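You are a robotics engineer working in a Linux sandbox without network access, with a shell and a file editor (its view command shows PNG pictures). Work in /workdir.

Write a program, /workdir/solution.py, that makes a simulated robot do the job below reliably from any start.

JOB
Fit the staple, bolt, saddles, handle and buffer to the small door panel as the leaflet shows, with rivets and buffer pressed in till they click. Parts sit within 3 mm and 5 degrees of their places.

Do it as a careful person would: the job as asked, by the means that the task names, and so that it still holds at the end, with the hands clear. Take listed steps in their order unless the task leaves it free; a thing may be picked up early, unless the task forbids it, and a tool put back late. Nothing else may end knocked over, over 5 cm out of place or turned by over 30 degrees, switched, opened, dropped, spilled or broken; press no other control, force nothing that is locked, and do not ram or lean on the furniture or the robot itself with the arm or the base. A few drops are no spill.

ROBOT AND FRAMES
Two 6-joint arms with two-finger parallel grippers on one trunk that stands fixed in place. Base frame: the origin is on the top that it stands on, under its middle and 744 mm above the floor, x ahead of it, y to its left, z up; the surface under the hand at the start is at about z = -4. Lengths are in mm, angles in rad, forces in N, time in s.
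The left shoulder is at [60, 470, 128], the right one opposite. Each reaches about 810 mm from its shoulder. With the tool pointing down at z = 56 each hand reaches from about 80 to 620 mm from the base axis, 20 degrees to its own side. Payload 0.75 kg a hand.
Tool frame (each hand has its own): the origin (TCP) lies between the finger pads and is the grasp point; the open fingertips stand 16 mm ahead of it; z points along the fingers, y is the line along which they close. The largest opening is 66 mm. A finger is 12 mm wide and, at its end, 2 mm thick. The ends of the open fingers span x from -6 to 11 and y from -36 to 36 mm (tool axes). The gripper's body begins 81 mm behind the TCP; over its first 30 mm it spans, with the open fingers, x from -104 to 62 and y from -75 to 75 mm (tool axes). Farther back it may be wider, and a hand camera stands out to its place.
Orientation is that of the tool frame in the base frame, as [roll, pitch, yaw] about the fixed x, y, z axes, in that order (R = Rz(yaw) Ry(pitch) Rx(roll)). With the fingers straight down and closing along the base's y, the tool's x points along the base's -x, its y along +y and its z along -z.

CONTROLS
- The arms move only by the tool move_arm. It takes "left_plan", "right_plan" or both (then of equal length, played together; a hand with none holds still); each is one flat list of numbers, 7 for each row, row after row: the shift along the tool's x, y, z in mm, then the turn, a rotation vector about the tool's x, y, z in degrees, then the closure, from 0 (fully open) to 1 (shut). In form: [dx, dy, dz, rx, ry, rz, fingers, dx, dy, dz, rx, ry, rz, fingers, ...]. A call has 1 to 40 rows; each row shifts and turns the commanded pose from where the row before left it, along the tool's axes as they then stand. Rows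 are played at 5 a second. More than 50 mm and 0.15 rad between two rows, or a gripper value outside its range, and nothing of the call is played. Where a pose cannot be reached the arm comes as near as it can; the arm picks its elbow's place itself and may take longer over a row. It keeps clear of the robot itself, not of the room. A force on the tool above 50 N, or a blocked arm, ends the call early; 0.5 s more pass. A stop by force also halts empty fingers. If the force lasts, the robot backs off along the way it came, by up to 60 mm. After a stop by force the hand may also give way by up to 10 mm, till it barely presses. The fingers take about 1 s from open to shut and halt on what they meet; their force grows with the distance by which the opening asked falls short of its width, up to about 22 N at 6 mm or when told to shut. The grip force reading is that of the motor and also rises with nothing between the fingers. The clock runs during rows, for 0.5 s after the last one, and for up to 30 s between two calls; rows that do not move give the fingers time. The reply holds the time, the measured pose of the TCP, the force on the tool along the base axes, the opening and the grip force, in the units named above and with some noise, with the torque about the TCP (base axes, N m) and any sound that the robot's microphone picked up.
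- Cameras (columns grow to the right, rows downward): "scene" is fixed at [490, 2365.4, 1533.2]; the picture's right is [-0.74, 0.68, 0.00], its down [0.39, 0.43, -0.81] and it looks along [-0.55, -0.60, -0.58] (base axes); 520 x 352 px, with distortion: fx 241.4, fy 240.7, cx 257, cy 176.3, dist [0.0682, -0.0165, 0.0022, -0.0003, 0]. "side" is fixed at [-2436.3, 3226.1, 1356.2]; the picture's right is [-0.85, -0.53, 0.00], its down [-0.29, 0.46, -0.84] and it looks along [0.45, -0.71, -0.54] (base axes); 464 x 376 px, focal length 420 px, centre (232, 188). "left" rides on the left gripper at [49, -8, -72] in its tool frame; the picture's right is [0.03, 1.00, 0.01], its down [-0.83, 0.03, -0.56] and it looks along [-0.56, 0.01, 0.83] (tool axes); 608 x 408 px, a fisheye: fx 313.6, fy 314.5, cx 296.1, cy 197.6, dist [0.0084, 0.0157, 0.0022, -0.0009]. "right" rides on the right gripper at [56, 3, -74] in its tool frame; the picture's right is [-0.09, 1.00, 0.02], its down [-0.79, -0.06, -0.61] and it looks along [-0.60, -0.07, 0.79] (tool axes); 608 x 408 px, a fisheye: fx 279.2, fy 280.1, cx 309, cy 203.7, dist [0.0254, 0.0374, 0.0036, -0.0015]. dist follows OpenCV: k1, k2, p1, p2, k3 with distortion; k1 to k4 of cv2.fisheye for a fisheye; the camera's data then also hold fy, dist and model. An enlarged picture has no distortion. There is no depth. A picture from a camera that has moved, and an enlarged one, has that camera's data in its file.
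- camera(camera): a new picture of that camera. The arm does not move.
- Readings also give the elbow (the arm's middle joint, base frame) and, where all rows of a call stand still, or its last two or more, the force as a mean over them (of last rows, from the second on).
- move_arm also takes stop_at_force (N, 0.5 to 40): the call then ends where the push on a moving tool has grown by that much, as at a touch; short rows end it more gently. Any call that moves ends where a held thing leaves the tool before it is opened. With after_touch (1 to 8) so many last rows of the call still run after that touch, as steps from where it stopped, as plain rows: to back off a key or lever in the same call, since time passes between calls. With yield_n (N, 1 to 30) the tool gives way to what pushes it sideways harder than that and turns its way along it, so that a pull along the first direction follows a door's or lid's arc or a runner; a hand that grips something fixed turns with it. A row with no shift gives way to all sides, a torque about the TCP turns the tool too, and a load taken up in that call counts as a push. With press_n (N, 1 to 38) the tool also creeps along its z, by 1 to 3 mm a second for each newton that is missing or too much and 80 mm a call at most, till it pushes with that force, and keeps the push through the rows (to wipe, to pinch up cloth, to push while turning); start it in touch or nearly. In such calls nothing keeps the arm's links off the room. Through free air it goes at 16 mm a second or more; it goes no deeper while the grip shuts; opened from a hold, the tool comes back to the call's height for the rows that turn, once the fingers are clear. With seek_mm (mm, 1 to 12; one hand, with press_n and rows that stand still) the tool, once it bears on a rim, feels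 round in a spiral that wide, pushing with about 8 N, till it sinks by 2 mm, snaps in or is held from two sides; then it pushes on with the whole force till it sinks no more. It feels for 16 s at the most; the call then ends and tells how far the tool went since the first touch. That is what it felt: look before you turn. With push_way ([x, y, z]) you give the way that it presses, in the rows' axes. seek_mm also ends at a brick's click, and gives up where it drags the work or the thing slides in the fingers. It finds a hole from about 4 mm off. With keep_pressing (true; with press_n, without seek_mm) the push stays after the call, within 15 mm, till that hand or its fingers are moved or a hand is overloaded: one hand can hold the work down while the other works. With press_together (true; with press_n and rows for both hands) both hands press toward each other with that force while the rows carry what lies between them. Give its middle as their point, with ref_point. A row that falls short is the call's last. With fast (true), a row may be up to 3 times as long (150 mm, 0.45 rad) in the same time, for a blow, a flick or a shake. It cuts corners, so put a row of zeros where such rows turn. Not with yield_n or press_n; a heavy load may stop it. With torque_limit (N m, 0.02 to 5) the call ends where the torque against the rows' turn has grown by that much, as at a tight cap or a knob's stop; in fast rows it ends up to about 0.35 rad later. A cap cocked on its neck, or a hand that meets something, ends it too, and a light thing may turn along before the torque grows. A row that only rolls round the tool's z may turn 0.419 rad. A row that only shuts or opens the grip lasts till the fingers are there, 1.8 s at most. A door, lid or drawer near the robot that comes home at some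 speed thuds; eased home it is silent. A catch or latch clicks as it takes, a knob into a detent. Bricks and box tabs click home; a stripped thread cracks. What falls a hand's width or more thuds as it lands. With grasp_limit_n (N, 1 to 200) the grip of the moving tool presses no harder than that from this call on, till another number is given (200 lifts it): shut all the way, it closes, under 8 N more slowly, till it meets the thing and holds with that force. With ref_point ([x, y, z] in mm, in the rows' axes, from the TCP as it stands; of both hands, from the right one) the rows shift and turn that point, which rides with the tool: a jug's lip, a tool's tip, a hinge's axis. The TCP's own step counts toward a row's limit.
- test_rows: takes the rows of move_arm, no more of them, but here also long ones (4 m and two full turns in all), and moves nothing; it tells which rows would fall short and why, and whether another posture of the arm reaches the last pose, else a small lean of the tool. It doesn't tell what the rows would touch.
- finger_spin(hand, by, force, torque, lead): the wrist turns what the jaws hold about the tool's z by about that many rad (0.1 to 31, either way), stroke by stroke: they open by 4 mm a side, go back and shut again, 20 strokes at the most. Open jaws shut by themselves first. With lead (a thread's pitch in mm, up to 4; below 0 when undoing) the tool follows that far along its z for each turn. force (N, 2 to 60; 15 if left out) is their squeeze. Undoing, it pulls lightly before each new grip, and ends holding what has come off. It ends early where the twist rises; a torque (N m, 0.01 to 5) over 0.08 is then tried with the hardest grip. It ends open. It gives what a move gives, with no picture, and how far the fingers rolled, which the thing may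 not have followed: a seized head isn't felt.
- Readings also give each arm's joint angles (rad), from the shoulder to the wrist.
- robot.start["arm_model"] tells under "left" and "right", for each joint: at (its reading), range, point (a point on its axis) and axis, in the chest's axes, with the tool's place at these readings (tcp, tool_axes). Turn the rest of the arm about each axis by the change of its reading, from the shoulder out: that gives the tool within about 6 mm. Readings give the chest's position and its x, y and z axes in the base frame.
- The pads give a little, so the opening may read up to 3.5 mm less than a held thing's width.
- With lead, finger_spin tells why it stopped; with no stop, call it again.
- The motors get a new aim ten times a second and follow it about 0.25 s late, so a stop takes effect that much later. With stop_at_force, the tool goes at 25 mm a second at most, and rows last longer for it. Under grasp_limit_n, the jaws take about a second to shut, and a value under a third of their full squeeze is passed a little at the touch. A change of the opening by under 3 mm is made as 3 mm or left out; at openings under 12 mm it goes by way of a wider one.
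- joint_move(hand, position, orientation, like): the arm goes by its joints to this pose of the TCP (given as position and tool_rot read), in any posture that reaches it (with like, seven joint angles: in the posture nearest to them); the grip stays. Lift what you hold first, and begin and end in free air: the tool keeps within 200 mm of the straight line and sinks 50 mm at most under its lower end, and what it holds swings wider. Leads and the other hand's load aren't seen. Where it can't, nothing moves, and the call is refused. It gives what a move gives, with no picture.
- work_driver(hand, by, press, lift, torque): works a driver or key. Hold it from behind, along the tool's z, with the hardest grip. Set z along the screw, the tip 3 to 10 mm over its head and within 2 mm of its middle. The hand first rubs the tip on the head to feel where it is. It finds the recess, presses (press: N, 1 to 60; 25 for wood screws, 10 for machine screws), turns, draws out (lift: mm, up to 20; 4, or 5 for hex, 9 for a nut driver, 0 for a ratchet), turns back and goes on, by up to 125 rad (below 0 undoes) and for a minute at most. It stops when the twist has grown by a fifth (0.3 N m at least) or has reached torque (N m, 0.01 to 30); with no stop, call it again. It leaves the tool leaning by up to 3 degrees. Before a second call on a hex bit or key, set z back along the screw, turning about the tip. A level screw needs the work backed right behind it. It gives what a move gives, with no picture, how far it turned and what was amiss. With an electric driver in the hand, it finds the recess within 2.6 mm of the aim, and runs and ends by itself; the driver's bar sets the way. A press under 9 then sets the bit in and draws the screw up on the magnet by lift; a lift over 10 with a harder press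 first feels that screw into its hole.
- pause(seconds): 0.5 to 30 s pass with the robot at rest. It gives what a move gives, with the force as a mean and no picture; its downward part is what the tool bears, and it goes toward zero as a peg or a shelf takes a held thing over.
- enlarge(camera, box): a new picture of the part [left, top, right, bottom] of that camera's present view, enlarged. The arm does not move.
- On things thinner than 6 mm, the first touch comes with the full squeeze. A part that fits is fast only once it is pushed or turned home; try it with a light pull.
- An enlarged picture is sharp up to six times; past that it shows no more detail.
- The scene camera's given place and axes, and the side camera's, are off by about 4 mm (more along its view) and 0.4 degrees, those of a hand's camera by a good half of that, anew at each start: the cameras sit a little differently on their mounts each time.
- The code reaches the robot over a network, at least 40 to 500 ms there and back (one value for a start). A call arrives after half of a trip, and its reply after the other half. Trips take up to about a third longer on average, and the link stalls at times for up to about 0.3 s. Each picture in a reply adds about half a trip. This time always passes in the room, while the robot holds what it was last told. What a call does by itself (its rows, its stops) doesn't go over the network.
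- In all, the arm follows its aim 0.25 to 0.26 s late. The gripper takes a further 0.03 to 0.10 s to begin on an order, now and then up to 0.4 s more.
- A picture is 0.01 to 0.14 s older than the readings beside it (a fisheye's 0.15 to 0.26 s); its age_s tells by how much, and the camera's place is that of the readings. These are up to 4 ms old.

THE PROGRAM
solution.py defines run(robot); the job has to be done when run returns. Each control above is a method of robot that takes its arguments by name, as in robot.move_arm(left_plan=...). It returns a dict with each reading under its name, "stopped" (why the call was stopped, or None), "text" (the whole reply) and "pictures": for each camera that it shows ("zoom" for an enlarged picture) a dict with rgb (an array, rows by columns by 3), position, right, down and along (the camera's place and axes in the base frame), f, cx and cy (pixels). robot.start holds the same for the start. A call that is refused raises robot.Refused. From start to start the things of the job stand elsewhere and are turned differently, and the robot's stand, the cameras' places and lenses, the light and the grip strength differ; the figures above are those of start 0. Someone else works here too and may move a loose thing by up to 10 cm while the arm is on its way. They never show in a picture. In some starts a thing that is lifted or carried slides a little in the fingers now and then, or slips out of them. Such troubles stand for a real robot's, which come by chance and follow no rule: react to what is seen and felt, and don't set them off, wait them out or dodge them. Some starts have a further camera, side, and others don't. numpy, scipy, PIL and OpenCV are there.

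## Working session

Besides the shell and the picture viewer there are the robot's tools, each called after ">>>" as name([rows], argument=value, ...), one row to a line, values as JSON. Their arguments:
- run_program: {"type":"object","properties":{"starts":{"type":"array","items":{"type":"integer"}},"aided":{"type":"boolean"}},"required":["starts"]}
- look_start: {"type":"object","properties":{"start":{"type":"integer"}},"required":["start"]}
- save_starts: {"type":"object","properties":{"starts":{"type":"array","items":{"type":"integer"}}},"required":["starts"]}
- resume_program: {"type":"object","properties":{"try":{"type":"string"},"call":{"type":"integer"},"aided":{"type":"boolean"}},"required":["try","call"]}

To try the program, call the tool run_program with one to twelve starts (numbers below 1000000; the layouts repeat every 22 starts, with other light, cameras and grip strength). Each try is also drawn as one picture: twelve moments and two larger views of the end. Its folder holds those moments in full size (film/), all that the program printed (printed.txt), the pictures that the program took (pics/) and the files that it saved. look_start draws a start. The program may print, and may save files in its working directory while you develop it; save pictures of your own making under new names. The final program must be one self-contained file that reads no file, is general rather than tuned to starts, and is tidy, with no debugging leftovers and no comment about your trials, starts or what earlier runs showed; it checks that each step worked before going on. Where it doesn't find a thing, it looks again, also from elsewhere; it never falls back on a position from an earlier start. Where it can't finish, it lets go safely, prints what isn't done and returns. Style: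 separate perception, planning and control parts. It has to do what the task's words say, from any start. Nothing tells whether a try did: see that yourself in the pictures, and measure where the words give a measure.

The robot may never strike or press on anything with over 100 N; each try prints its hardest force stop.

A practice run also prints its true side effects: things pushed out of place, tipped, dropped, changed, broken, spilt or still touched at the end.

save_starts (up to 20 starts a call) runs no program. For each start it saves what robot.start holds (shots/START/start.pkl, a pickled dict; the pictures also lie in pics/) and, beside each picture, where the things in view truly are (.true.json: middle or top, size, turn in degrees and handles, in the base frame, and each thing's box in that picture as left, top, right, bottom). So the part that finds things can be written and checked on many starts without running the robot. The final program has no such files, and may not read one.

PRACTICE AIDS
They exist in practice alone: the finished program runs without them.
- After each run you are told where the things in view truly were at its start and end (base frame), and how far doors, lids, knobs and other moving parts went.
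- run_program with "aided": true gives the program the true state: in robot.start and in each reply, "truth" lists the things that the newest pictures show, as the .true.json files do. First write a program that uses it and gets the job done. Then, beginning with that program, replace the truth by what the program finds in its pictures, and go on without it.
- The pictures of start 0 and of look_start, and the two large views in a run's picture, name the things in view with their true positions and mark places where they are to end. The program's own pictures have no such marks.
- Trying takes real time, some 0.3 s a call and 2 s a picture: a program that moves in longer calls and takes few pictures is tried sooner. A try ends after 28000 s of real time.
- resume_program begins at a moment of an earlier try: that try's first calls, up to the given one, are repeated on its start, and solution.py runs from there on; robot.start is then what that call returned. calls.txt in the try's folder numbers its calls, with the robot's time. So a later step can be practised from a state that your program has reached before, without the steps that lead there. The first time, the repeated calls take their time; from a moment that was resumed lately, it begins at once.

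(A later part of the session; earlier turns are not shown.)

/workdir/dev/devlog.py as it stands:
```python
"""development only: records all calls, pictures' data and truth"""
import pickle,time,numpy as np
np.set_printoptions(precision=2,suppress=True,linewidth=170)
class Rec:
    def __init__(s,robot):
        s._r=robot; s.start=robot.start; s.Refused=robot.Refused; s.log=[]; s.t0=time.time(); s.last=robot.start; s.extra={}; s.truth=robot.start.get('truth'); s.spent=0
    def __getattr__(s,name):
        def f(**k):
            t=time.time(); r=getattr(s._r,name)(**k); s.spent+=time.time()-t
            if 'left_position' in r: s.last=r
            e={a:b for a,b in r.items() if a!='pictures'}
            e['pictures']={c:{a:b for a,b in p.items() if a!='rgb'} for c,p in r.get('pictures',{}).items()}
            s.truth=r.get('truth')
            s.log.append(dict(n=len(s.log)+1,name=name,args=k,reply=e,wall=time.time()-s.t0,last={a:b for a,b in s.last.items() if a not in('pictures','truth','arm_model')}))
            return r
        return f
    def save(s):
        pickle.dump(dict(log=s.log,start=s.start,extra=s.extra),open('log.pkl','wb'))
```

```bash
cd /workdir && wc -l src/*.py && cat src/00_head.py src/10_shapes.py
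```

```text
   171 src/00_head.py
   272 src/10_shapes.py
   278 src/20_camera.py
   237 src/30_recognition.py
   281 src/40_bench.py
   301 src/50_planning.py
   149 src/60_control.py
   484 src/70_job.py
  2173 total
"""Fits the staple, bolt, saddles, handle, rivets and buffer to the small door panel.

Both arms are first calibrated against the panel's holes. Then the bench is surveyed and the parts
are fitted in the leaflet's order; each one is measured in the hand before it is set down and is
looked at again afterwards. Lengths are in mm, angles in rad, poses are 4 x 4 matrices.
"""
import contextlib
import copy
import itertools
from dataclasses import dataclass
from functools import cached_property

import cv2
import numpy as np
from scipy import ndimage
from scipy.optimize import least_squares
from scipy.spatial import ConvexHull
from scipy.spatial.transform import Rotation

SIDES = ("right", "left")
DEG = np.pi / 180
UP = np.array([0.0, 0.0, 1.0])


class Setback(Exception):
    """A step did not work out; it may be tried again after a new look."""


# ======================================================================================
# Geometry
# ======================================================================================

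def turn(axis, angle):
    """Rotation(s) about the x, y or z axis (0, 1, 2)."""
    angle = np.asarray(angle, float)
    i, j = (axis + 1) % 3, (axis + 2) % 3
    out = np.zeros(angle.shape + (3, 3))
    out[..., axis, axis] = 1
    out[..., i, i] = out[..., j, j] = np.cos(angle)
    out[..., j, i] = np.sin(angle)
    out[..., i, j] = -np.sin(angle)
    return out


def pose(rotation=None, position=(0, 0, 0)):
    rotation = np.eye(3) if rotation is None else rotation
    position = np.asarray(position, float)
    out = np.zeros(np.broadcast_shapes(rotation.shape[:-2], position.shape[:-1]) + (4, 4))
    out[..., :3, :3], out[..., :3, 3], out[..., 3, 3] = rotation, position, 1
    return out


def invert(frame):
    back = np.swapaxes(frame[..., :3, :3], -1, -2)
    return pose(back, -(back @ frame[..., :3, 3:])[..., 0])


def apply(frame, points):
    """Points (one, or rows of them) moved by one pose or by a stack of poses."""
    points = np.asarray(points, float)
    if points.ndim == 1:
        return frame[..., :3, :3] @ points + frame[..., :3, 3]
    return points @ np.swapaxes(frame[..., :3, :3], -1, -2) + frame[..., None, :3, 3]


def shifted(frame, offset):
    return pose(frame[..., :3, :3], frame[..., :3, 3] + offset)


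def from_twist(twist):
    """Pose from a shift and a rotation vector."""
    return pose(Rotation.from_rotvec(twist[3:]).as_matrix(), twist[:3])


def to_twist(frame):
    return np.concatenate([frame[..., :3, 3], Rotation.from_matrix(frame[..., :3, :3]).as_rotvec()], -1)


def nudged(frame, twist, pivot):
    """The pose after a shift and a turn about a pivot, both given in the outer frame."""
    return shifted(from_twist(twist) @ shifted(frame, -pivot), pivot)


def norm(vectors):
    return np.linalg.norm(vectors, axis=-1)


def unit(vectors):
    vectors = np.asarray(vectors, float)
    return vectors / np.maximum(norm(vectors), 1e-9)[..., None]


def angle_between(a, b):
    return np.arccos(np.clip((unit(a) * unit(b)).sum(-1), -1, 1))


def swing(a, b):
    """Rotation vector of the shortest turn that takes direction a to direction b."""
    return unit(np.cross(a, b)) * angle_between(a, b)


def grid(*axes):
    """All combinations of the given values, one array for each."""
    return [values.ravel() for values in np.meshgrid(*axes, indexing="ij")]


class Kinematics:
    """One six-joint arm with a spherical wrist, elbow up and wrist bent forward."""

    def __init__(self, start, side):
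        model = start["arm_model"][side]
        points = np.array(model["point"])
        upper = points[3] - points[1]
        self.sign = np.sign(model["axis"][0][2])
        self.shoulder = points[1] + np.round(start["chest position"])
        self.upper, self.fore = norm(upper), norm(points[5] - points[3])
        self.hand = norm(model["tcp"] - points[5])
        ahead = turn(2, self.sign * model["at"][0])[:, 0]
        self.crank = np.arctan2(upper @ ahead, upper[2]) - model["at"][1]
        limits = np.delete(model["range"], 2, axis=0)
        self.low = np.maximum(limits[:, 0] + 0.08, [-9, -9, self.crank + 0.3, -2.3, 0.3, -9])
        self.high = np.minimum(limits[:, 1] - 0.08, [9, 9, 2.85, 2.3, 2.05, 9])

    def frames(self, q):
        """Elbow, wrist, the six joint axes and the tool's pose."""
        q = np.moveaxis(np.asarray(q, float), -1, 0)
        waist = turn(2, self.sign * q[0])
        fore = waist @ turn(1, q[1] + q[2])
        rolled = fore @ turn(2, self.sign * q[3])
        tool = rolled @ turn(1, q[4]) @ turn(2, self.sign * q[5])
        elbow = self.shoulder + self.upper * (waist @ turn(1, q[1] + self.crank))[..., 2]
        wrist = elbow + self.fore * fore[..., 2]
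        axes = np.stack([self.sign * waist[..., 2], waist[..., 1], waist[..., 1],
                         self.sign * fore[..., 2], rolled[..., 1], self.sign * tool[..., 2]], -2)
        return elbow, wrist, axes, pose(tool, wrist + self.hand * tool[..., 2])

    def forward(self, q):
        return self.frames(q)[3]

    def inverse(self, tool):
        """Joint angles for tool poses; a pose out of reach gives a stretched arm."""
        x, y, z = np.moveaxis(tool[..., :3, 3] - self.hand * tool[..., :3, 2] - self.shoulder, -1, 0)
        cosine = (x * x + y * y + z * z - self.upper ** 2 - self.fore ** 2) / (2 * self.upper * self.fore)
        bend, heading = np.arccos(np.clip(cosine, -1, 1)), np.arctan2(y, x)
        lean = (np.arctan2(np.hypot(x, y), z)
                - np.arctan2(self.fore * np.sin(bend), self.upper + self.fore * np.cos(bend)))
        m = np.swapaxes(turn(2, heading) @ turn(1, lean + bend), -1, -2) @ tool[..., :3, :3]
        return np.stack([self.sign * heading, lean - self.crank, bend + self.crank,
                         self.sign * np.arctan2(m[..., 1, 2], m[..., 0, 2]),
                         np.arccos(np.clip(m[..., 2, 2], -1, 1)),
                         self.sign * np.arctan2(m[..., 2, 1], -m[..., 2, 0])], -1)

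    def slack(self, q):
        """Distance to the nearest joint limit or singular posture; below 0 when beyond it."""
        return np.minimum(q - self.low, self.high - q).min(-1)

    def jacobian(self, q, point):
        """Shift of a point on the tool and turn of the tool, for each joint."""
        elbow, wrist, axes, _ = self.frames(q)
        origins = np.array([self.shoulder, self.shoulder, elbow, wrist, wrist, wrist])
        return np.hstack([np.cross(axes, point - origins), axes]).T

    def gravity(self, q):
        """Torque of the arm's own weight on each joint, in N m."""
        elbow, wrist, _, tool = self.frames(q)
        links = ((2, 7.7, self.shoulder + 0.65 * (elbow - self.shoulder)),
                 (3, 12.5, (elbow + wrist) / 2), (6, 9.5, wrist + 120 * tool[:3, 2]))
        torque = np.zeros(6)
        for joints, weight, centre in links:
            torque[:joints] -= weight * self.jacobian(q, centre)[2, :joints] / 1000
        return torque
# ======================================================================================
# The things of the job, at size factor 1, and the hand. Shapes are lists of convex pieces.
# ======================================================================================

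def ring(radius, z=0.0):
    angle = np.arange(24) * 15 * DEG
    return np.column_stack([radius * np.cos(angle), radius * np.sin(angle), np.full(24, z)])


def lathe(*profile):
    return np.vstack([ring(radius, z) for radius, z in profile])


def rounded(x0, x1, y0, y1, z, corner):
    centres = [(x1 - corner, y1 - corner), (x0 + corner, y1 - corner),
               (x0 + corner, y0 + corner), (x1 - corner, y0 + corner)]
    return np.vstack([ring(corner, z)[np.arange(6 * k, 6 * k + 7, 2) % 24] + [x, y, 0]
                      for k, (x, y) in enumerate(centres)])


def block(xs, ys, zs):
    return np.column_stack(grid(xs, ys, zs)).astype(float)


def chain(sections):
    return [np.vstack(pair) for pair in zip(sections, sections[1:])]


def mirrored(pieces):
    return pieces + [piece * [-1, 1, 1] for piece in pieces]


# Panel frame: on its top face, in the middle of the left saddle, x along the bolt.
PANEL_HOLES = np.array([[36, -52, 0], [84, -52, 0], [0, 23, 0], [0, -23, 0], [111, 23, 0], [111, -23, 0],
                        [-83, 19, 0], [-83, -89, 0], [107, -105, 0]], float)
PANEL_PIPS = np.vstack([block((24.3, 95.7), -52, 0), block((39, 81), (-66.7, -37.3), 0),
                        block((0, 111), (-35.7, 35.7), 0), block((-13.7, 13.7, 97.3, 124.7), (-21, 21), 0),
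                        block(-83, (-101.7, 31.7), 0), block((-96.7, -69.3), (-87, 17), 0)])
# Loops round its three screws, and short stretches of its edges.
PANEL_MARKS = ([ring(3.2) + [140, y, 0] for y in (-120, -45, 50)]
               + [block((x, x + 3), y, 0) for x in range(-145, 155, 29) for y in (-135, 65)]
               + [block(x, (y, y + 3), 0) for x in (-155, 158) for y in range(-125, 60, 29)])
PANEL_MIDDLE = np.array([6.0, -35.0, 0.0])
PANEL_TOP = 30.0
PANEL_IN_JIG = ([block((-155, 158), (-135, 65), (-30, 0)), block((-170, 163), (-151, 81), (-30, -22))]
                + [block(xs, (-146, 76), (-30, -8)) for xs in ((-166, -112), (95, 163))])

# Tool frame: the middle of the fingertips' edge, and the sections of a shut finger.
FINGERTIP = np.array([3.3, 0.0, 16.5])
FINGER = [block((-1.7, 8.3), (0, 1.5), 16.5), block((-23.5, 19.5), (5, 23.5), -35),
          block((-30, 28.5), (6, 25), -50), block((-28, 25), (6, 25), -60)]


def studded(*spans):
    """Points all over a box, under 20 mm apart."""
    return block(*(np.linspace(low, high, int((high - low) / 20) + 2) for low, high in spans))


# The gripper's rail, its two cameras and the wrist.
HAND = np.vstack([studded((-20, 19), (-75, 75), (-98, -70)), studded((44, 63), (-19, 19), (-95, -70)),
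                  studded((-112, -40), (-24, 24), (-135, -88)), lathe(*((35, z) for z in range(-225, -110, 22)))[::3]])
# Base frame: two points on the axis of the mast that stands between the arms.
MAST = np.array([[7.0, 0, 60], [-190, 0, 750]])
FOOT = 112.0   # half the side of the plate under each shoulder


def finger_points(narrowest, widest):
    """Points on the fingers at all openings between two widths."""
    cuts = []
    for depth in (0, 4, 9, 16, 25, 36, 51, 66):
        xs = np.linspace(-1.7 - 0.42 * depth, 8.3 + max(0.215 * depth, 0.6 * depth - 20), 3 + min(depth // 9, 3))
        ys = np.linspace(narrowest / 2 + 0.1 * depth, widest / 2 + min(1.5 + 0.43 * depth, 25), 3)
        cuts.append(block(xs, np.append(ys, -ys), FINGERTIP[2] - depth))
    return np.vstack(cuts)


def hand_pieces(width):
    fingers = [(piece + [0, width / 2, 0]) * [1, sign, 1] for piece in chain(FINGER) for sign in (-1, 1)]
    return fingers, [HAND[ConvexHull(HAND).vertices]]


@dataclass(eq=False)
class Grip:
    """One way to hold a part: the tool's pose in the part's frame. Not every grip can seat it."""
    tool: np.ndarray
    width: float
    opening: float
    cost: float
    seats: bool

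    @cached_property
    def fingers(self):
        return finger_points(self.width + 5, self.opening)

    def likeness(self, other):
        return np.exp(-4 * ((self.tool - other.tool)[:3, :3] ** 2).sum())

    def fits(self, width):
        """Whether shut fingers read as if they held the part in this way; their pads give."""
        return max(self.width - 5, 0.2 * self.width) < width < self.width + 2


def grips(point, depth, headings, leans, width, openings, cost=0.0, seats=True, rolls=(0,)):
    """Grips on a lying part, with a point of it between the fingers at some depth behind their tips."""
    return [(np.array(point), depth, turn(2, heading * DEG) @ turn(0, -roll * DEG) @ turn(1, np.pi - lean * DEG),
             width, opening, cost + 8 / opening + abs(roll) / 8, seats)
            for heading, lean, roll, opening in itertools.product(headings, leans, rolls, openings)]


def awkward_grips(head, head_width, middle, length, depth):
    """Grips that get a pin out of a corner: askew on its head, or end to end."""
    leans = np.arange(-45, 46, 15)
    found = grips((0, 0, head), depth, (0, 180), leans, head_width, (12, 7), 0.5, False)
    found += grips((0, 0, head), depth, (-14, 14, 166, 194), leans, head_width, (10,), 4, False)
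    for skew in (-15, 0, 15):
        found += grips((0, -skew / 7.5, middle), depth - 0.5, (90 + skew, 270 + skew), leans[1:-1], length, (7,),
                       6 + abs(skew) / 10, False)
    return found


class Kind:
    """A kind of part at the size that it has here.

    Its outline is made by solids, by sheets (thin plates of which only the nearer face shows)
    and by the rims of holes. Sheets and rims are given by their top loop. The entry is the height
    over its seat at which a part begins to be guided into it. Pins (rivets and the buffer) lie on
    their side, are gripped with the fingertips on the table and are let go while they stand proud.
    Upsets are the other faces that it may rest on, and the spare grips take it up from those.
    The reach is how far from the shoulder an arm still lifts it with ease.
    """
    PLATE = 2.0

    def __init__(self, name, colour, scale, holds, solids, sheets=(), rims=(), turns=2, lean=0.0, entry=2.2,
                 proud=0.0, reach=650.0, upsets=(), spare=()):
        self.name, self.colour, self.scale, self.turns, self.entry = name, colour, scale, turns, scale * entry
        self.solids, self.sheets, self.rims = ([scale * piece for piece in group] for group in (solids, sheets, rims))
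        self.pieces = [np.vstack([top, top - self.PLATE * scale * UP]) for top in self.sheets] + self.solids
        self.points = np.vstack(self.pieces + self.rims)
        self.middle = (self.points.min(0) + self.points.max(0)) / 2
        self.radius = norm(self.points - self.middle).max()
        self.symmetries = pose(turn(2, np.arange(turns) * 2 * np.pi / turns))
        self.is_pin, self.proud, self.reach = lean > 0, proud, reach
        self.lying = turn(1, lean * DEG)
        self.faces = [self.lying] + [turn(axis, angle * DEG) for axis, angle in upsets]
        self.grips = [Grip(pose(self.lying.T @ rotation, scale * point) @ pose(None, depth * UP - FINGERTIP),
                           scale * width, scale * width + opening, *rest)
                      for point, depth, rotation, width, opening, *rest in [*holds, *spare]]
        for grip in self.grips[:len(holds) * self.is_pin]:
            tips = apply(self.resting(self.lying, np.zeros(3)) @ grip.tool, grip.fingers)
            grip.tool = shifted(grip.tool, -tips[:, 2].min() * self.lying[2])

    @cached_property
    def probes(self):
        return np.vstack([studded(*zip(piece.min(0), piece.max(0))) for piece in self.pieces])

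    @cached_property
    def seated(self):
        """What shows of the part when it is in its seat."""
        return Kind(self.name, self.colour, self.scale, [], [self.solids[0] / self.scale]) if self.is_pin else self

    def resembles(self, other):
        return self.colour == other.colour and abs(self.radius - other.radius) < 20

    def aligned(self, frame, reference):
        """Of the poses that look like this one, the nearest to a reference."""
        between = frame[:3, :3].T @ reference[:3, :3]
        angle = np.arctan2(between[1, 0] - between[0, 1], between[0, 0] + between[1, 1])
        notch = 2 * np.pi / self.turns
        return frame @ pose(turn(2, angle if self.is_pin else notch * round(angle / notch)))

    def rolled_level(self, frame):
        """The same pose; that of a lying pin is rolled about its axis till its y axis is level."""
        rolls = self.is_pin and abs(frame[2, 2]) < 0.87
        return frame @ pose(turn(2, rolls * np.arctan2(-frame[2, 1], -frame[2, 0])))

    def distance(self, frame, reference):
        """How far any point of the part is from where it would be in a reference pose."""
        return norm(apply(self.aligned(frame, reference), self.points) - apply(reference, self.points)).max()

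    def resting(self, rotation, spot):
        """Pose(s) of the part with these rotations, its middle over a spot on a level surface."""
        lowest = (self.points @ rotation[..., 2, :, None]).min((-1, -2))
        return pose(rotation, spot - rotation @ self.middle * [1, 1, 0] - lowest[..., None] * UP)


def catalogue(scale):
    """The kinds of parts by name. A pin's origin is under its head, the bolt's on its axis."""
    leans, all_round = np.arange(-40, 41, 10), np.arange(0, 360, 20)
    quarter, half = np.linspace(0, np.pi / 2, 5), np.linspace(0, np.pi, 13)
    along_x = turn(1, np.pi / 2).T

    eye = np.vstack([block((-1.5, 1.5), (-11, 11), 2)]
                    + [block((-1.5, 1.5), 11 * np.cos(a), 15 + 11 * np.sin(a)) for a in half])
    staple = Kind("staple", "steel", scale,
                  grips((0, 0, 15), 8, (90, 270), leans, 3, (16,)) + grips((0, 0, 14), 6, (0, 180), leans, 22, (12,), 1.5),
                  [eye], [rounded(-33, 33, -12, 12, 2, 5)], mirrored([ring(2.8, 2) + [24, 0, 0]]),
                  upsets=((0, 94), (1, 143)),
                  spare=(grips((0, 0, 16), 5, (90, 270), (-85, -60, 60, 85), 3, (16,), 3, False)
                         + grips((0, 0, 3), 4, (0, 180), all_round, 24, (12,), 4, False)))

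    arch = [[(7.7, 0), (9.2, 2)], [(5.7, 3), (7.7, 4)]] + [[(r * np.cos(a), 6.1 + r * np.sin(a)) for r in (5.7, 7.7)]
                                                           for a in quarter]
    saddle = Kind("saddle", "steel", scale, grips((0, 0, 5.5), 2.3, (90, 270), (-20, -10, 0, 10, 20), 15.4, (12,)),
                  mirrored(chain([np.vstack([block(x, (-11, 11), z) for x, z in cut]) for cut in arch])),
                  mirrored([np.maximum(rounded(0, 33, -11, 11, 2, 3), [8.5, -11, 0])]),
                  mirrored([ring(2.8, 2) + [23, 0, 0]]), entry=8, upsets=((0, 90), (1, 159)),
                  spare=(grips((0, 0, 9), 2, (90, 270), (-65, -50, 50, 65), 15.4, (12,), 3, False)
                         + grips((0, 0, 6), 4, (0, 180), all_round, 22, (12,), 4, False)))

    tube = ([ring(4.4, 2) + [37, 0, 0]] + [(ring(4.4) + [11, 0, 0]) @ turn(1, a) + [26, 0, 20] for a in quarter]
            + [ring(4.4) @ along_x + [0, 0, 31]])
    foot = np.vstack([rounded(29, 64, -11, 11, z, 5) for z in (0, 2)])
    handle = Kind("handle", "black", scale, grips((0, 0, 31), 9, (0, 180), leans, 8.8, (16,), rolls=(-25, 0, 25)),
                  mirrored([foot, lathe((7, 2), (4.4, 6)) + [37, 0, 0]] + chain(tube)),
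                  rims=mirrored([ring(2.8, 2) + [54, 0, 0]]), upsets=((0, 103),),
                  spare=(grips((0, 0, 31), 2.5, (0, 180), (0,), 8.8, (8,), 4, False, (-100, -85, 85, 100))
                         + [grip for x in (-37, 37)
                            for grip in grips((x, 0, 13), 3, (90, 270), (-75, -62, -55, 55, 62, 75), 8.8, (9,), 3, False)]))

    hasp = np.vstack([block((-15, 15), (-5, -71), 0.8), block((-10, 10), -81, 0.8)])
    slot = np.vstack([ring(2.75, 0.8) - [0, 41, 0], block((-2.75, 2.75), -65.4, 0.8)])
    bolt = Kind("bolt", "steel", scale,
                [grip for y in (-15, -23, -31) for grip in grips((0, y, 0), 3.7, (90, 270), leans, 30, (14, 8), -y / 8 - 1.8)]
                + [grip for x in (-27, 27) for grip in grips((x, 0, 0), 4.5, (0, 180), leans, 10, (14,), 4)],
                [lathe((4.4, -94.7), (5, -94.1), (5, 104.7), (4.4, 105.3)) @ along_x,
                 lathe((6.2, -16), (6.2, 16)) @ along_x, block((-10, 10), (-81, -79), (-6.3, -1.2))],
                [hasp], [slot], turns=1, entry=21, reach=605)

    rivet = Kind("rivet", "brass", scale,
                 grips((0, 0, 1.75), 3.3, (0,), (-39, -34, -29, -24), 11, (12, 7))
                 + grips((0, 0, -10), 3.2, (0, 180), (0,), 5, (7,), 4, False, (-20, 0, 20))
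                 + awkward_grips(1.75, 11, -6.1, 21.8, 4.3),
                 [lathe((5.5, 0), (5.5, 3.5), (4.2, 4.8)), lathe((2.5, 0), (2.5, -15), (1.1, -17))],
                 turns=36, lean=78.6, entry=17, proud=5.3, upsets=((1, 180),),
                 spare=(grips((0, 0, -7), 3, (0, 180), all_round, 5, (10,), 8, False)
                        + grips((0, 0, 1.75), 1.8, (0,), (-89, -79, -69), 11, (7,), 8, False)
                        + grips((0, 0, 1.75), 1.8, (180,), (69, 79, 89), 11, (7,), 8, False)))
    buffer = Kind("buffer", "red", scale,
                  grips((0, 0, 6), 5, (0,), (-40, -35), 18, (12, 7)) + awkward_grips(5, 18, 2, 22, 5),
                  [lathe((9, 0), (9, 10), (7, 13)), lathe((3.5, 0), (3.5, -7.45), (2.2, -9))],
                  turns=36, lean=90, entry=9, proud=2.2, upsets=((1, 180), (1, 53)),
                  spare=grips((0, 0, 4), 3, (0, 180), all_round, 18, (10,), 8, False))
    return {kind.name: kind for kind in (staple, saddle, handle, bolt, rivet, buffer)}


def furniture(scale):
    """The rivet rack and the bolt's stand, which are screwed to the bench."""
    holes = np.vstack([block((-60, -30, 0, 30), (-16, 16), 16), block((-73, 73), (-25, 25), 16)])
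    rack = Kind("rack", "wood", scale, [], [block((-78, 78), (-30, 30), (0, 16))],
                rims=[ring(2.8) + hole for hole in holes] + [ring(3.8) + [62, 0, 16]])
    cleats = mirrored([block((37, 58), (30, 42), (0, 16))]) + [block((-16, 16), (-37.5, -29.5), (0, 16))]
    stand = Kind("stand", "wood", scale, [], [block((-65, 65), (-54, 54), (0, 6))] + cleats,
                 rims=[ring(3) + screw for screw in block((-60, 60), (-49, 49), 6)] + [cleat[1::2] for cleat in cleats])
    return rack, stand


@dataclass(eq=False)
class Seat:
    """The place of one part, in the panel's frame."""
    name: str
    position: tuple
    yaw: float = 0.0


def rivet_seats(*holes):
    return [Seat("rivet", PANEL_HOLES[hole] + Kind.PLATE * UP) for hole in holes]


STEPS = ([Seat("staple", (60, -52, 0))], rivet_seats(0, 1), [Seat("bolt", (60, 0, 6.2))],
         [Seat("saddle", (x, 0, 0), np.pi / 2) for x in (0, 111)], rivet_seats(2, 3), rivet_seats(4, 5),
         [Seat("handle", (-83, -35, 0), np.pi / 2)], rivet_seats(6, 7), [Seat("buffer", PANEL_HOLES[8])])
SEATS = [seat for step in STEPS for seat in step]
```

```bash
cd /workdir && cat dev/devjob.py tools/build.py tools/n.sh && python3 tools/build.py dev/devjob.py && python3 -c "import ast;ast.parse(open('solution.py').read())" && wc -l solution.py
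```

```text
"""development only: appended to the program; records, checkpoints, overlays"""
import sys,time,pickle,os,traceback; sys.path.insert(0,'/workdir/dev')
from devlog import *
from PIL import Image
def say(*a):
    if not REC: return VERBOSE and print(*a)
    with open('notes.txt','a') as f: print('[%d]'%len(REC.log),*[str(x).replace('np.float64','').replace('np.float32','').replace('np.','') for x in a],file=f)
def tw(T): return (to_twist(T)/[1,1,1,DEG,DEG,DEG]).round(2)
class _P(pickle.Pickler):
    def persistent_id(s,o):
        if isinstance(o,Rec): return 'robot'
        if isinstance(o,Seat): return 'seat%d'%SEATS.index(o)
        if isinstance(o,type) and globals().get(o.__name__) is o: return 'cls'+o.__name__
        if isinstance(o,np.ndarray) and o.ndim==3 and o.dtype==np.uint8: return 'rgb%d,%d'%o.shape[:2]
class _U(pickle.Unpickler):
    def persistent_load(s,k):
        if k[:3]=='rgb': return np.zeros(eval(k[3:])+(3,),np.uint8)
        return REC if k=='robot' else SEATS[int(k[4:])] if k[:4]=='seat' else globals()[k[3:]]
def checkpoint(job,tag=''):
    if not job.bench: return
    keep=job.bench.overviews,job.calibration.sightings
    def bare(p):
        p=copy.copy(p); p.edge_maps={}
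        for k in ('tone','hidden','grain'): p.__dict__.pop(k,None)
        return p
    job.bench.overviews=[bare(next(p for p in keep[0] if p.side==s)) for s in SIDES]
    job.calibration.sightings=[(bare(p),a,b) for p,a,b in keep[1]]; job.tag=tag
    _P(open('job%d.pkl'%len(REC.log),'wb')).dump(job); say('checkpoint',tag,'wall %.0f'%(time.time()-REC.t0))
    job.bench.overviews,job.calibration.sightings=keep
def restore(f):
    job=_U(open(f,'rb')).load(); B=job.bench; B.kinds=catalogue(B.scale); job.calibration.shoulders=B.shoulders
    for p in B.loose+list(B.fitted.values()): p.kind=B.kinds[p.kind.name]
    return job
def shot(p,things,tag):
    if not REC: return
    im=p.rgb.copy()
    for t in things:
        if t is None: continue
        for u in outline(p,t.kind,t.pose,160)[1]: cv2.circle(im,tuple(np.round(u*16).astype(int)),12,(0,255,0),-1,cv2.LINE_AA,4)
    if p.camera[2,1]>0: im=im[::-1,::-1]
    Image.fromarray(im).save('v%04d_%s.jpg'%(len(REC.log),tag),quality=88)
class Enough(BaseException): pass
SETBACKS=[0]; LIMIT=dict(setbacks=12,wall=1700)
def watchdog():
    SETBACKS[0]+=1
    if SETBACKS[0]>LIMIT['setbacks'] or time.time()-REC.t0>LIMIT['wall']: raise Enough()
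REC=VERBOSE=None
MARKS=[]
RESUME=None
HOOK=None
def run(robot):
    global REC
    REC=robot=Rec(robot)
    try:
        job=restore(RESUME) if RESUME else Job(robot)
        if RESUME and HOOK: exec(HOOK)
        if RESUME and job.tag=='upset': job.recover()
        job.assemble(); job.withdraw(); job.report(); say('END open',len(job.open_seats()))
    except Enough: say('END gave up')
    except Exception: say('END crash',traceback.format_exc())
    finally: robot.save()
#!/usr/bin/env python3
"""build.py [extra.py…|lib]: joins src/*.py into dev/lib.py and solution.py. Lines that end in #DEV are kept only with extras."""
import glob,sys,re
full='\n\n'.join(open(f).read().strip('\n')+'\n' for f in sorted(glob.glob('/workdir/src/*.py')))
code=re.sub(r'.*#DEV\n','',full)
open('/workdir/dev/lib.py','w').write(full+'\nMARKS=[]\nsay=shot=lambda *a:None\n')
if len(sys.argv)>1 and sys.argv[1]=='lib': sys.exit()
open('/workdir/solution.py','w').write((full if sys.argv[1:] else code)+''.join('\n\n'+open(f).read() for f in sys.argv[1:]))
#!/bin/bash
# n.sh run start from to [pattern to drop]
awk -F'[][]' -v a=$3 -v b=$4 '$2+0>=a && $2+0<=b' /workdir/runs/$1_start$2/notes.txt | grep -vE "${5:-settle|checkpoint|drift}" | sed 's/  */ /g; s/\[ /[/g; s/ \]/]/g' | cut -c1-150
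2250 solution.py
```

```bash
cd /workdir && cat src/20_camera.py
```

```text
# ======================================================================================
# Perception: pictures and calibration
# ======================================================================================

class Photo:
    """An enlarged picture of a hand's camera, with the arm's readings at that time."""

    def __init__(self, picture, side, q, width, calibration):
        self.rgb, self.f = picture["rgb"], picture["f"]
        self.centre = np.array([picture["cx"], picture["cy"]]) - 0.5
        self.side, self.q, self.width, self.shoulders = side, q, width, calibration.shoulders
        self.edge_maps = {}
        self.locate(calibration)

    def locate(self, calibration):
        self.tool = calibration.tool(self.side, self.q)
        self.camera = self.tool @ calibration.mount(self.side)
        self.eye = self.camera[:3, 3]

    def correct(self, offset):
        self.tool, self.camera, self.eye = shifted(self.tool, offset), shifted(self.camera, offset), self.eye + offset

    def without(self, pieces, frame, margin):
        """The same photo with a shape, and so many mm round it, masked."""
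        photo = copy.copy(self)
        outside = cv2.distanceTransform(1 - self.cover(pieces, frame), cv2.DIST_L2, 3)
        photo.hidden, photo.edge_maps = self.hidden | (outside <= margin * self.density(frame[:3, 3])), {}
        return photo

    def project(self, points):
        local = (points - self.eye) @ self.camera[:3, :3]
        return self.centre + self.f * local[..., :2] / np.maximum(local[..., 2:], 1.0)

    def cast(self, pixels, height):
        """Where the rays through these pixels meet a level plane."""
        flat = (np.asarray(pixels, float) - self.centre) / self.f
        rays = np.concatenate([flat, np.ones(flat.shape[:-1] + (1,))], -1) @ self.camera[:3, :3].T
        return self.eye + rays * ((height - self.eye[2]) / np.minimum(rays[..., 2], -1e-3))[..., None]

    def inside(self, pixels, border=2):
        return ((pixels > border) & (pixels < np.array(self.rgb.shape[1::-1]) - 1 - border)).all(-1)

    def density(self, point):
        """Pixels per mm at a point."""
        return self.f / max((point - self.eye) @ self.camera[:3, 2], 1.0)

    def sample(self, image, pixels):
        cells = np.clip(np.round(pixels), 0, np.array(image.shape[1::-1]) - 1).astype(int)
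        return image[cells[..., 1], cells[..., 0]]

    def shows(self, points):
        pixels = self.project(points)
        return self.inside(pixels) & (self.sample(self.hidden, pixels) == 0)

    def underfoot(self, points):
        """Which points the plates under the arms may hide."""
        over = self.cast(self.project(points), 0)[:, None] - self.shoulders
        return (points[:, 2] < 0) & (abs(over[..., :2]).max(2).min(1) < FOOT)

    def cover(self, pieces, frame):
        """Mask of the pixels that a shape covers."""
        mask = np.zeros(self.rgb.shape[:2], np.uint8)
        for piece in pieces:
            pixels = np.clip(self.project(apply(frame, piece)), -9000, 9000)
            cv2.fillConvexPoly(mask, cv2.convexHull(np.round(pixels).astype(np.int32)), 1)
        return mask

    @cached_property
    def hidden(self):
        """Mask of the hand's own fingers."""
        return cv2.dilate(self.cover(hand_pieces(self.width)[0], self.tool), disc(3 + self.f / 130))

    @cached_property
    def tone(self):
        return cv2.GaussianBlur(self.rgb.astype(np.float32), (0, 0), 0.8)

    @cached_property
    def grain(self):
        """Strength of the edges that the camera's noise alone makes."""
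        tone = (self.tone[:-4:8] + self.tone[2:-2:8] + self.tone[4::8]) / 3
        return 0.1 + np.median(jumps(tone))

    def streaks(self, shrink):
        """For eight directions, how clear an edge across it passes near each pixel of a shrunk picture."""
        if shrink not in self.edge_maps:
            small = cv2.resize(self.tone, None, fx=1 / shrink, fy=1 / shrink, interpolation=cv2.INTER_AREA)
            small = np.log(small + 20)
            small = 2.5 * small - 1.5 * small.mean(2, keepdims=True)
            slope = (cv2.Sobel(small, -1, 1, 0) + 1j * cv2.Sobel(small, -1, 0, 1)) / 8
            doubled = (slope ** 2).sum(2)
            clear, heading = abs(doubled) / (abs(doubled) + 0.06 ** 2), np.angle(doubled)
            maps = np.array([cv2.dilate(clear * np.exp(3 * np.cos(heading - k * np.pi / 4) - 3), np.ones((3, 3)))
                             for k in range(8)])
            hidden = cv2.resize(self.hidden, small.shape[1::-1], interpolation=cv2.INTER_NEAREST) > 0
            maps[:, [0, -1]] = maps[:, :, [0, -1]] = maps[:, hidden] = 0.25
            self.edge_maps[shrink] = maps
        return self.edge_maps[shrink]


def disc(radius):
    return cv2.getStructuringElement(cv2.MORPH_ELLIPSE, (2 * int(radius) + 1,) * 2)


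def jumps(tones):
    """Sizes of the sudden changes along rows of colours; an even slope does not count."""
    return norm(tones[:, 4:-2] - tones[:, 2:-4] - (tones[:, 6:] - tones[:, :-6]) / 3)


def stated_camera(picture):
    axes = np.array([picture["right"], picture["down"], picture["along"]]).T
    return pose(Rotation.from_matrix(axes).as_matrix(), picture["position"])


def stated_tool(reply, side):
    return pose(Rotation.from_euler("xyz", reply[side + "_tool_rot"]).as_matrix(), reply[side + "_position"])


def dark_dots(photo, darkness=0.5):
    """Centres of the small dark spots that lie on an even background: holes and screw heads."""
    grey = cv2.GaussianBlur(photo.rgb.astype(np.float32).mean(2), (0, 0), 0.6)
    ground = cv2.morphologyEx(cv2.GaussianBlur(grey, (0, 0), 1.5), cv2.MORPH_CLOSE, np.ones((41, 41)))
    count, labels, stats, _ = cv2.connectedComponentsWithStats((grey < darkness * ground).astype(np.uint8))
    dots = []
    for label in range(1, count):
        x, y, w, h, area = stats[label]
        corners = np.array([[x, y], [x + w, y + h]])
        if area < max(8, 0.5 * w * h) or max(w, h) > 3 * min(w, h) or not photo.inside(corners, 5).all():
            continue
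        window = np.s_[y - 4:y + h + 4, x - 4:x + w + 4]
        patch, core = grey[window], (labels[window] == label).astype(np.uint8)
        near = cv2.dilate(core, np.ones((5, 5))) > 0
        ring = patch[(cv2.dilate(core, np.ones((7, 7))) > 0) & ~near]
        bright, dark = np.median(ring), patch[core > 0].min()
        if ring.std() > 0.16 * bright or dark > (darkness + 0.1) * bright:
            continue
        weight = np.clip(((bright - patch) / (bright - dark) - 0.2) / 0.4, 0, 1) * near
        dots.append(np.array(ndimage.center_of_mass(weight))[::-1] + [x - 4, y - 4])
    return np.reshape(dots, (-1, 2))


def match_pattern(points, pattern, tolerance, stretch):
    """Finds a flat pattern among points, at any turn and within a stretch of its size.

    Gives the indices of the matched pattern points and of their partners.
    """
    seen, model = points[:, :2] @ [1, 1j], pattern[:, :2] @ [1, 1j]
    best, nothing = 0.0, np.zeros(0, int)
    found = nothing, nothing
    first, second = np.nonzero(~np.eye(len(seen), dtype=bool))
    for a, b in itertools.combinations(range(len(model)), 2):
        ratio = (seen[first] - seen[second]) / (model[a] - model[b])
        keep = abs(abs(ratio) - 1) < stretch
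        if not keep.any():
            continue
        laid = seen[first[keep], None] + ratio[keep, None] * (model - model[a])
        gaps = abs(laid[:, :, None] - seen)
        score = np.clip(1 - (gaps.min(2) / tolerance) ** 2, 0, 1).sum(1)
        if score.max() > best:
            best, gap = score.max(), gaps[score.argmax()]
            hit = np.nonzero(gap.min(1) < tolerance)[0]
            found = hit, gap.argmin(1)[hit]
    return found


def lay_pattern(pattern, points):
    """Level pose and size factor that lay a flat pattern on its points."""
    seen, model = points[:, :2] @ [1, 1j], pattern[:, :2] @ [1, 1j]
    ratio, origin = np.polyfit(model, seen, 1)
    return pose(turn(2, np.angle(ratio)), [origin.real, origin.imag, points[:, 2].mean()]), abs(ratio)


class Calibration:
    """Where the tools and cameras truly are, and the panel's pose and size, from views of its holes."""

    # Spread of each arm's errors: joint zeros, base shift, base tilt, camera shift, camera turn, flex.
    ARM_SPREAD = np.array([.025, .01, .01, .05, .05, .05, 3, 3, 3, .008, .008,
                           2.5, 2.5, 4, .004, .004, .003, .002, .002])
    # Spread of the panel's x, y, z, yaw and size factor about their first estimate.
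    PANEL_SPREAD = np.array([50, 50, 30, 0.2, 0.1])

    def __init__(self, start):
        self.arms = {side: Kinematics(start, side) for side in SIDES}
        self.shoulders = np.array([arm.shoulder for arm in self.arms.values()])
        self.mounts = {side: invert(stated_tool(start, side)) @ stated_camera(start["pictures"][side])
                       for side in SIDES}
        self.errors = {side: np.zeros(len(self.ARM_SPREAD)) for side in SIDES}
        self.placing = None
        self.sightings = []

    @property
    def panel(self):
        return pose(turn(2, self.placing[3]), self.placing[:3])

    @property
    def scale(self):
        return self.placing[4]

    @property
    def holes(self):
        return apply(self.panel, PANEL_HOLES * self.scale)

    def base(self, side):
        error = self.errors[side]
        return nudged(pose(), np.append(error[6:11], 0), self.arms[side].shoulder)

    def mount(self, side):
        return self.mounts[side] @ from_twist(self.errors[side][11:17])

    def offsets(self, side, q):
        error = self.errors[side]
        offsets = np.zeros_like(q) + error[:6]
        offsets[..., 1] += error[17] * (np.sin(q[..., 1]) + 0.6 * np.sin(q[..., 1] + q[..., 2]))
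        offsets[..., 2] += error[18] * np.sin(q[..., 1] + q[..., 2])
        return offsets

    def tool(self, side, q):
        """True tool pose(s) at these joint readings."""
        return self.base(side) @ self.arms[side].forward(q + self.offsets(side, q))

    def joints(self, side, tool):
        """Joint readings at which the tool truly has these pose(s)."""
        q = self.arms[side].inverse(invert(self.base(side)) @ tool)
        return q - self.offsets(side, q)

    def views(self, side):
        return sum(photo.side == side for photo, _, _ in self.sightings)

    def learn(self, photo):
        """Takes in the panel's holes that a photo shows; tells whether there were enough."""
        dots = dark_dots(photo)
        if len(dots) < 4:
            return False
        if self.views(photo.side) < 3:
            scale, height = (1.0, PANEL_TOP - 5) if self.placing is None else (self.scale, self.placing[2])
            spots = photo.cast(dots, height)
            holes, partners = match_pattern(spots, PANEL_HOLES * scale, 13, 0.2)
            if len(holes) < 6:
                return False
            _, flat = cv2.findHomography(PANEL_HOLES[holes, :2], dots[partners], cv2.RANSAC, 1.0)
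            holes, partners = holes[flat[:, 0] > 0], partners[flat[:, 0] > 0]
            if len(holes) < 6:
                return False
            if self.placing is None:
                frame, _ = lay_pattern(PANEL_HOLES[holes], spots[partners])
                self.placing = np.array([*frame[:3, 3], to_twist(frame)[5], 1.0])
        else:
            gaps = norm(self.holes[:, None] - photo.cast(dots, self.placing[2]))
            holes = np.nonzero(gaps.min(1) < 9)[0]
            partners = gaps.argmin(1)[holes]
            if len(holes) < 4:
                return False
        self.sightings.append((photo, holes, dots[partners]))
        self._solve()
        return True

    def _solve(self):
        """Adjusts all errors at once. Each view's own reading noise is allowed for by weighting."""
        first = self.placing.copy()
        weights = []
        for photo, holes, _ in self.sightings:
            points = self.holes[holes]
            noise = [(photo.project(apply(nudged(pose(), step, photo.eye), points)) - photo.project(points)).ravel()
                     for step in np.diag([0.13] * 3 + [4e-4] * 3)]
            spread = np.transpose(noise) @ noise + 0.15 ** 2 * np.eye(2 * len(holes))
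            weights.append(np.linalg.inv(np.linalg.cholesky(spread)))

        def residuals(x):
            self.placing = first + x[:5] * self.PANEL_SPREAD
            self.errors = dict(zip(SIDES, x[5:].reshape(2, -1) * self.ARM_SPREAD))
            parts, points = [x], self.holes
            for (photo, holes, pixels), weight in zip(self.sightings, weights):
                photo.locate(self)
                parts.append(weight @ (photo.project(points[holes]) - pixels).ravel())
            return np.concatenate(parts)

        x = np.concatenate([np.zeros(5)] + [self.errors[side] / self.ARM_SPREAD for side in SIDES])
        x = least_squares(residuals, x, method="lm", max_nfev=6 * len(x)).x
        residuals(least_squares(residuals, x, loss="soft_l1", f_scale=3, max_nfev=4).x)
```

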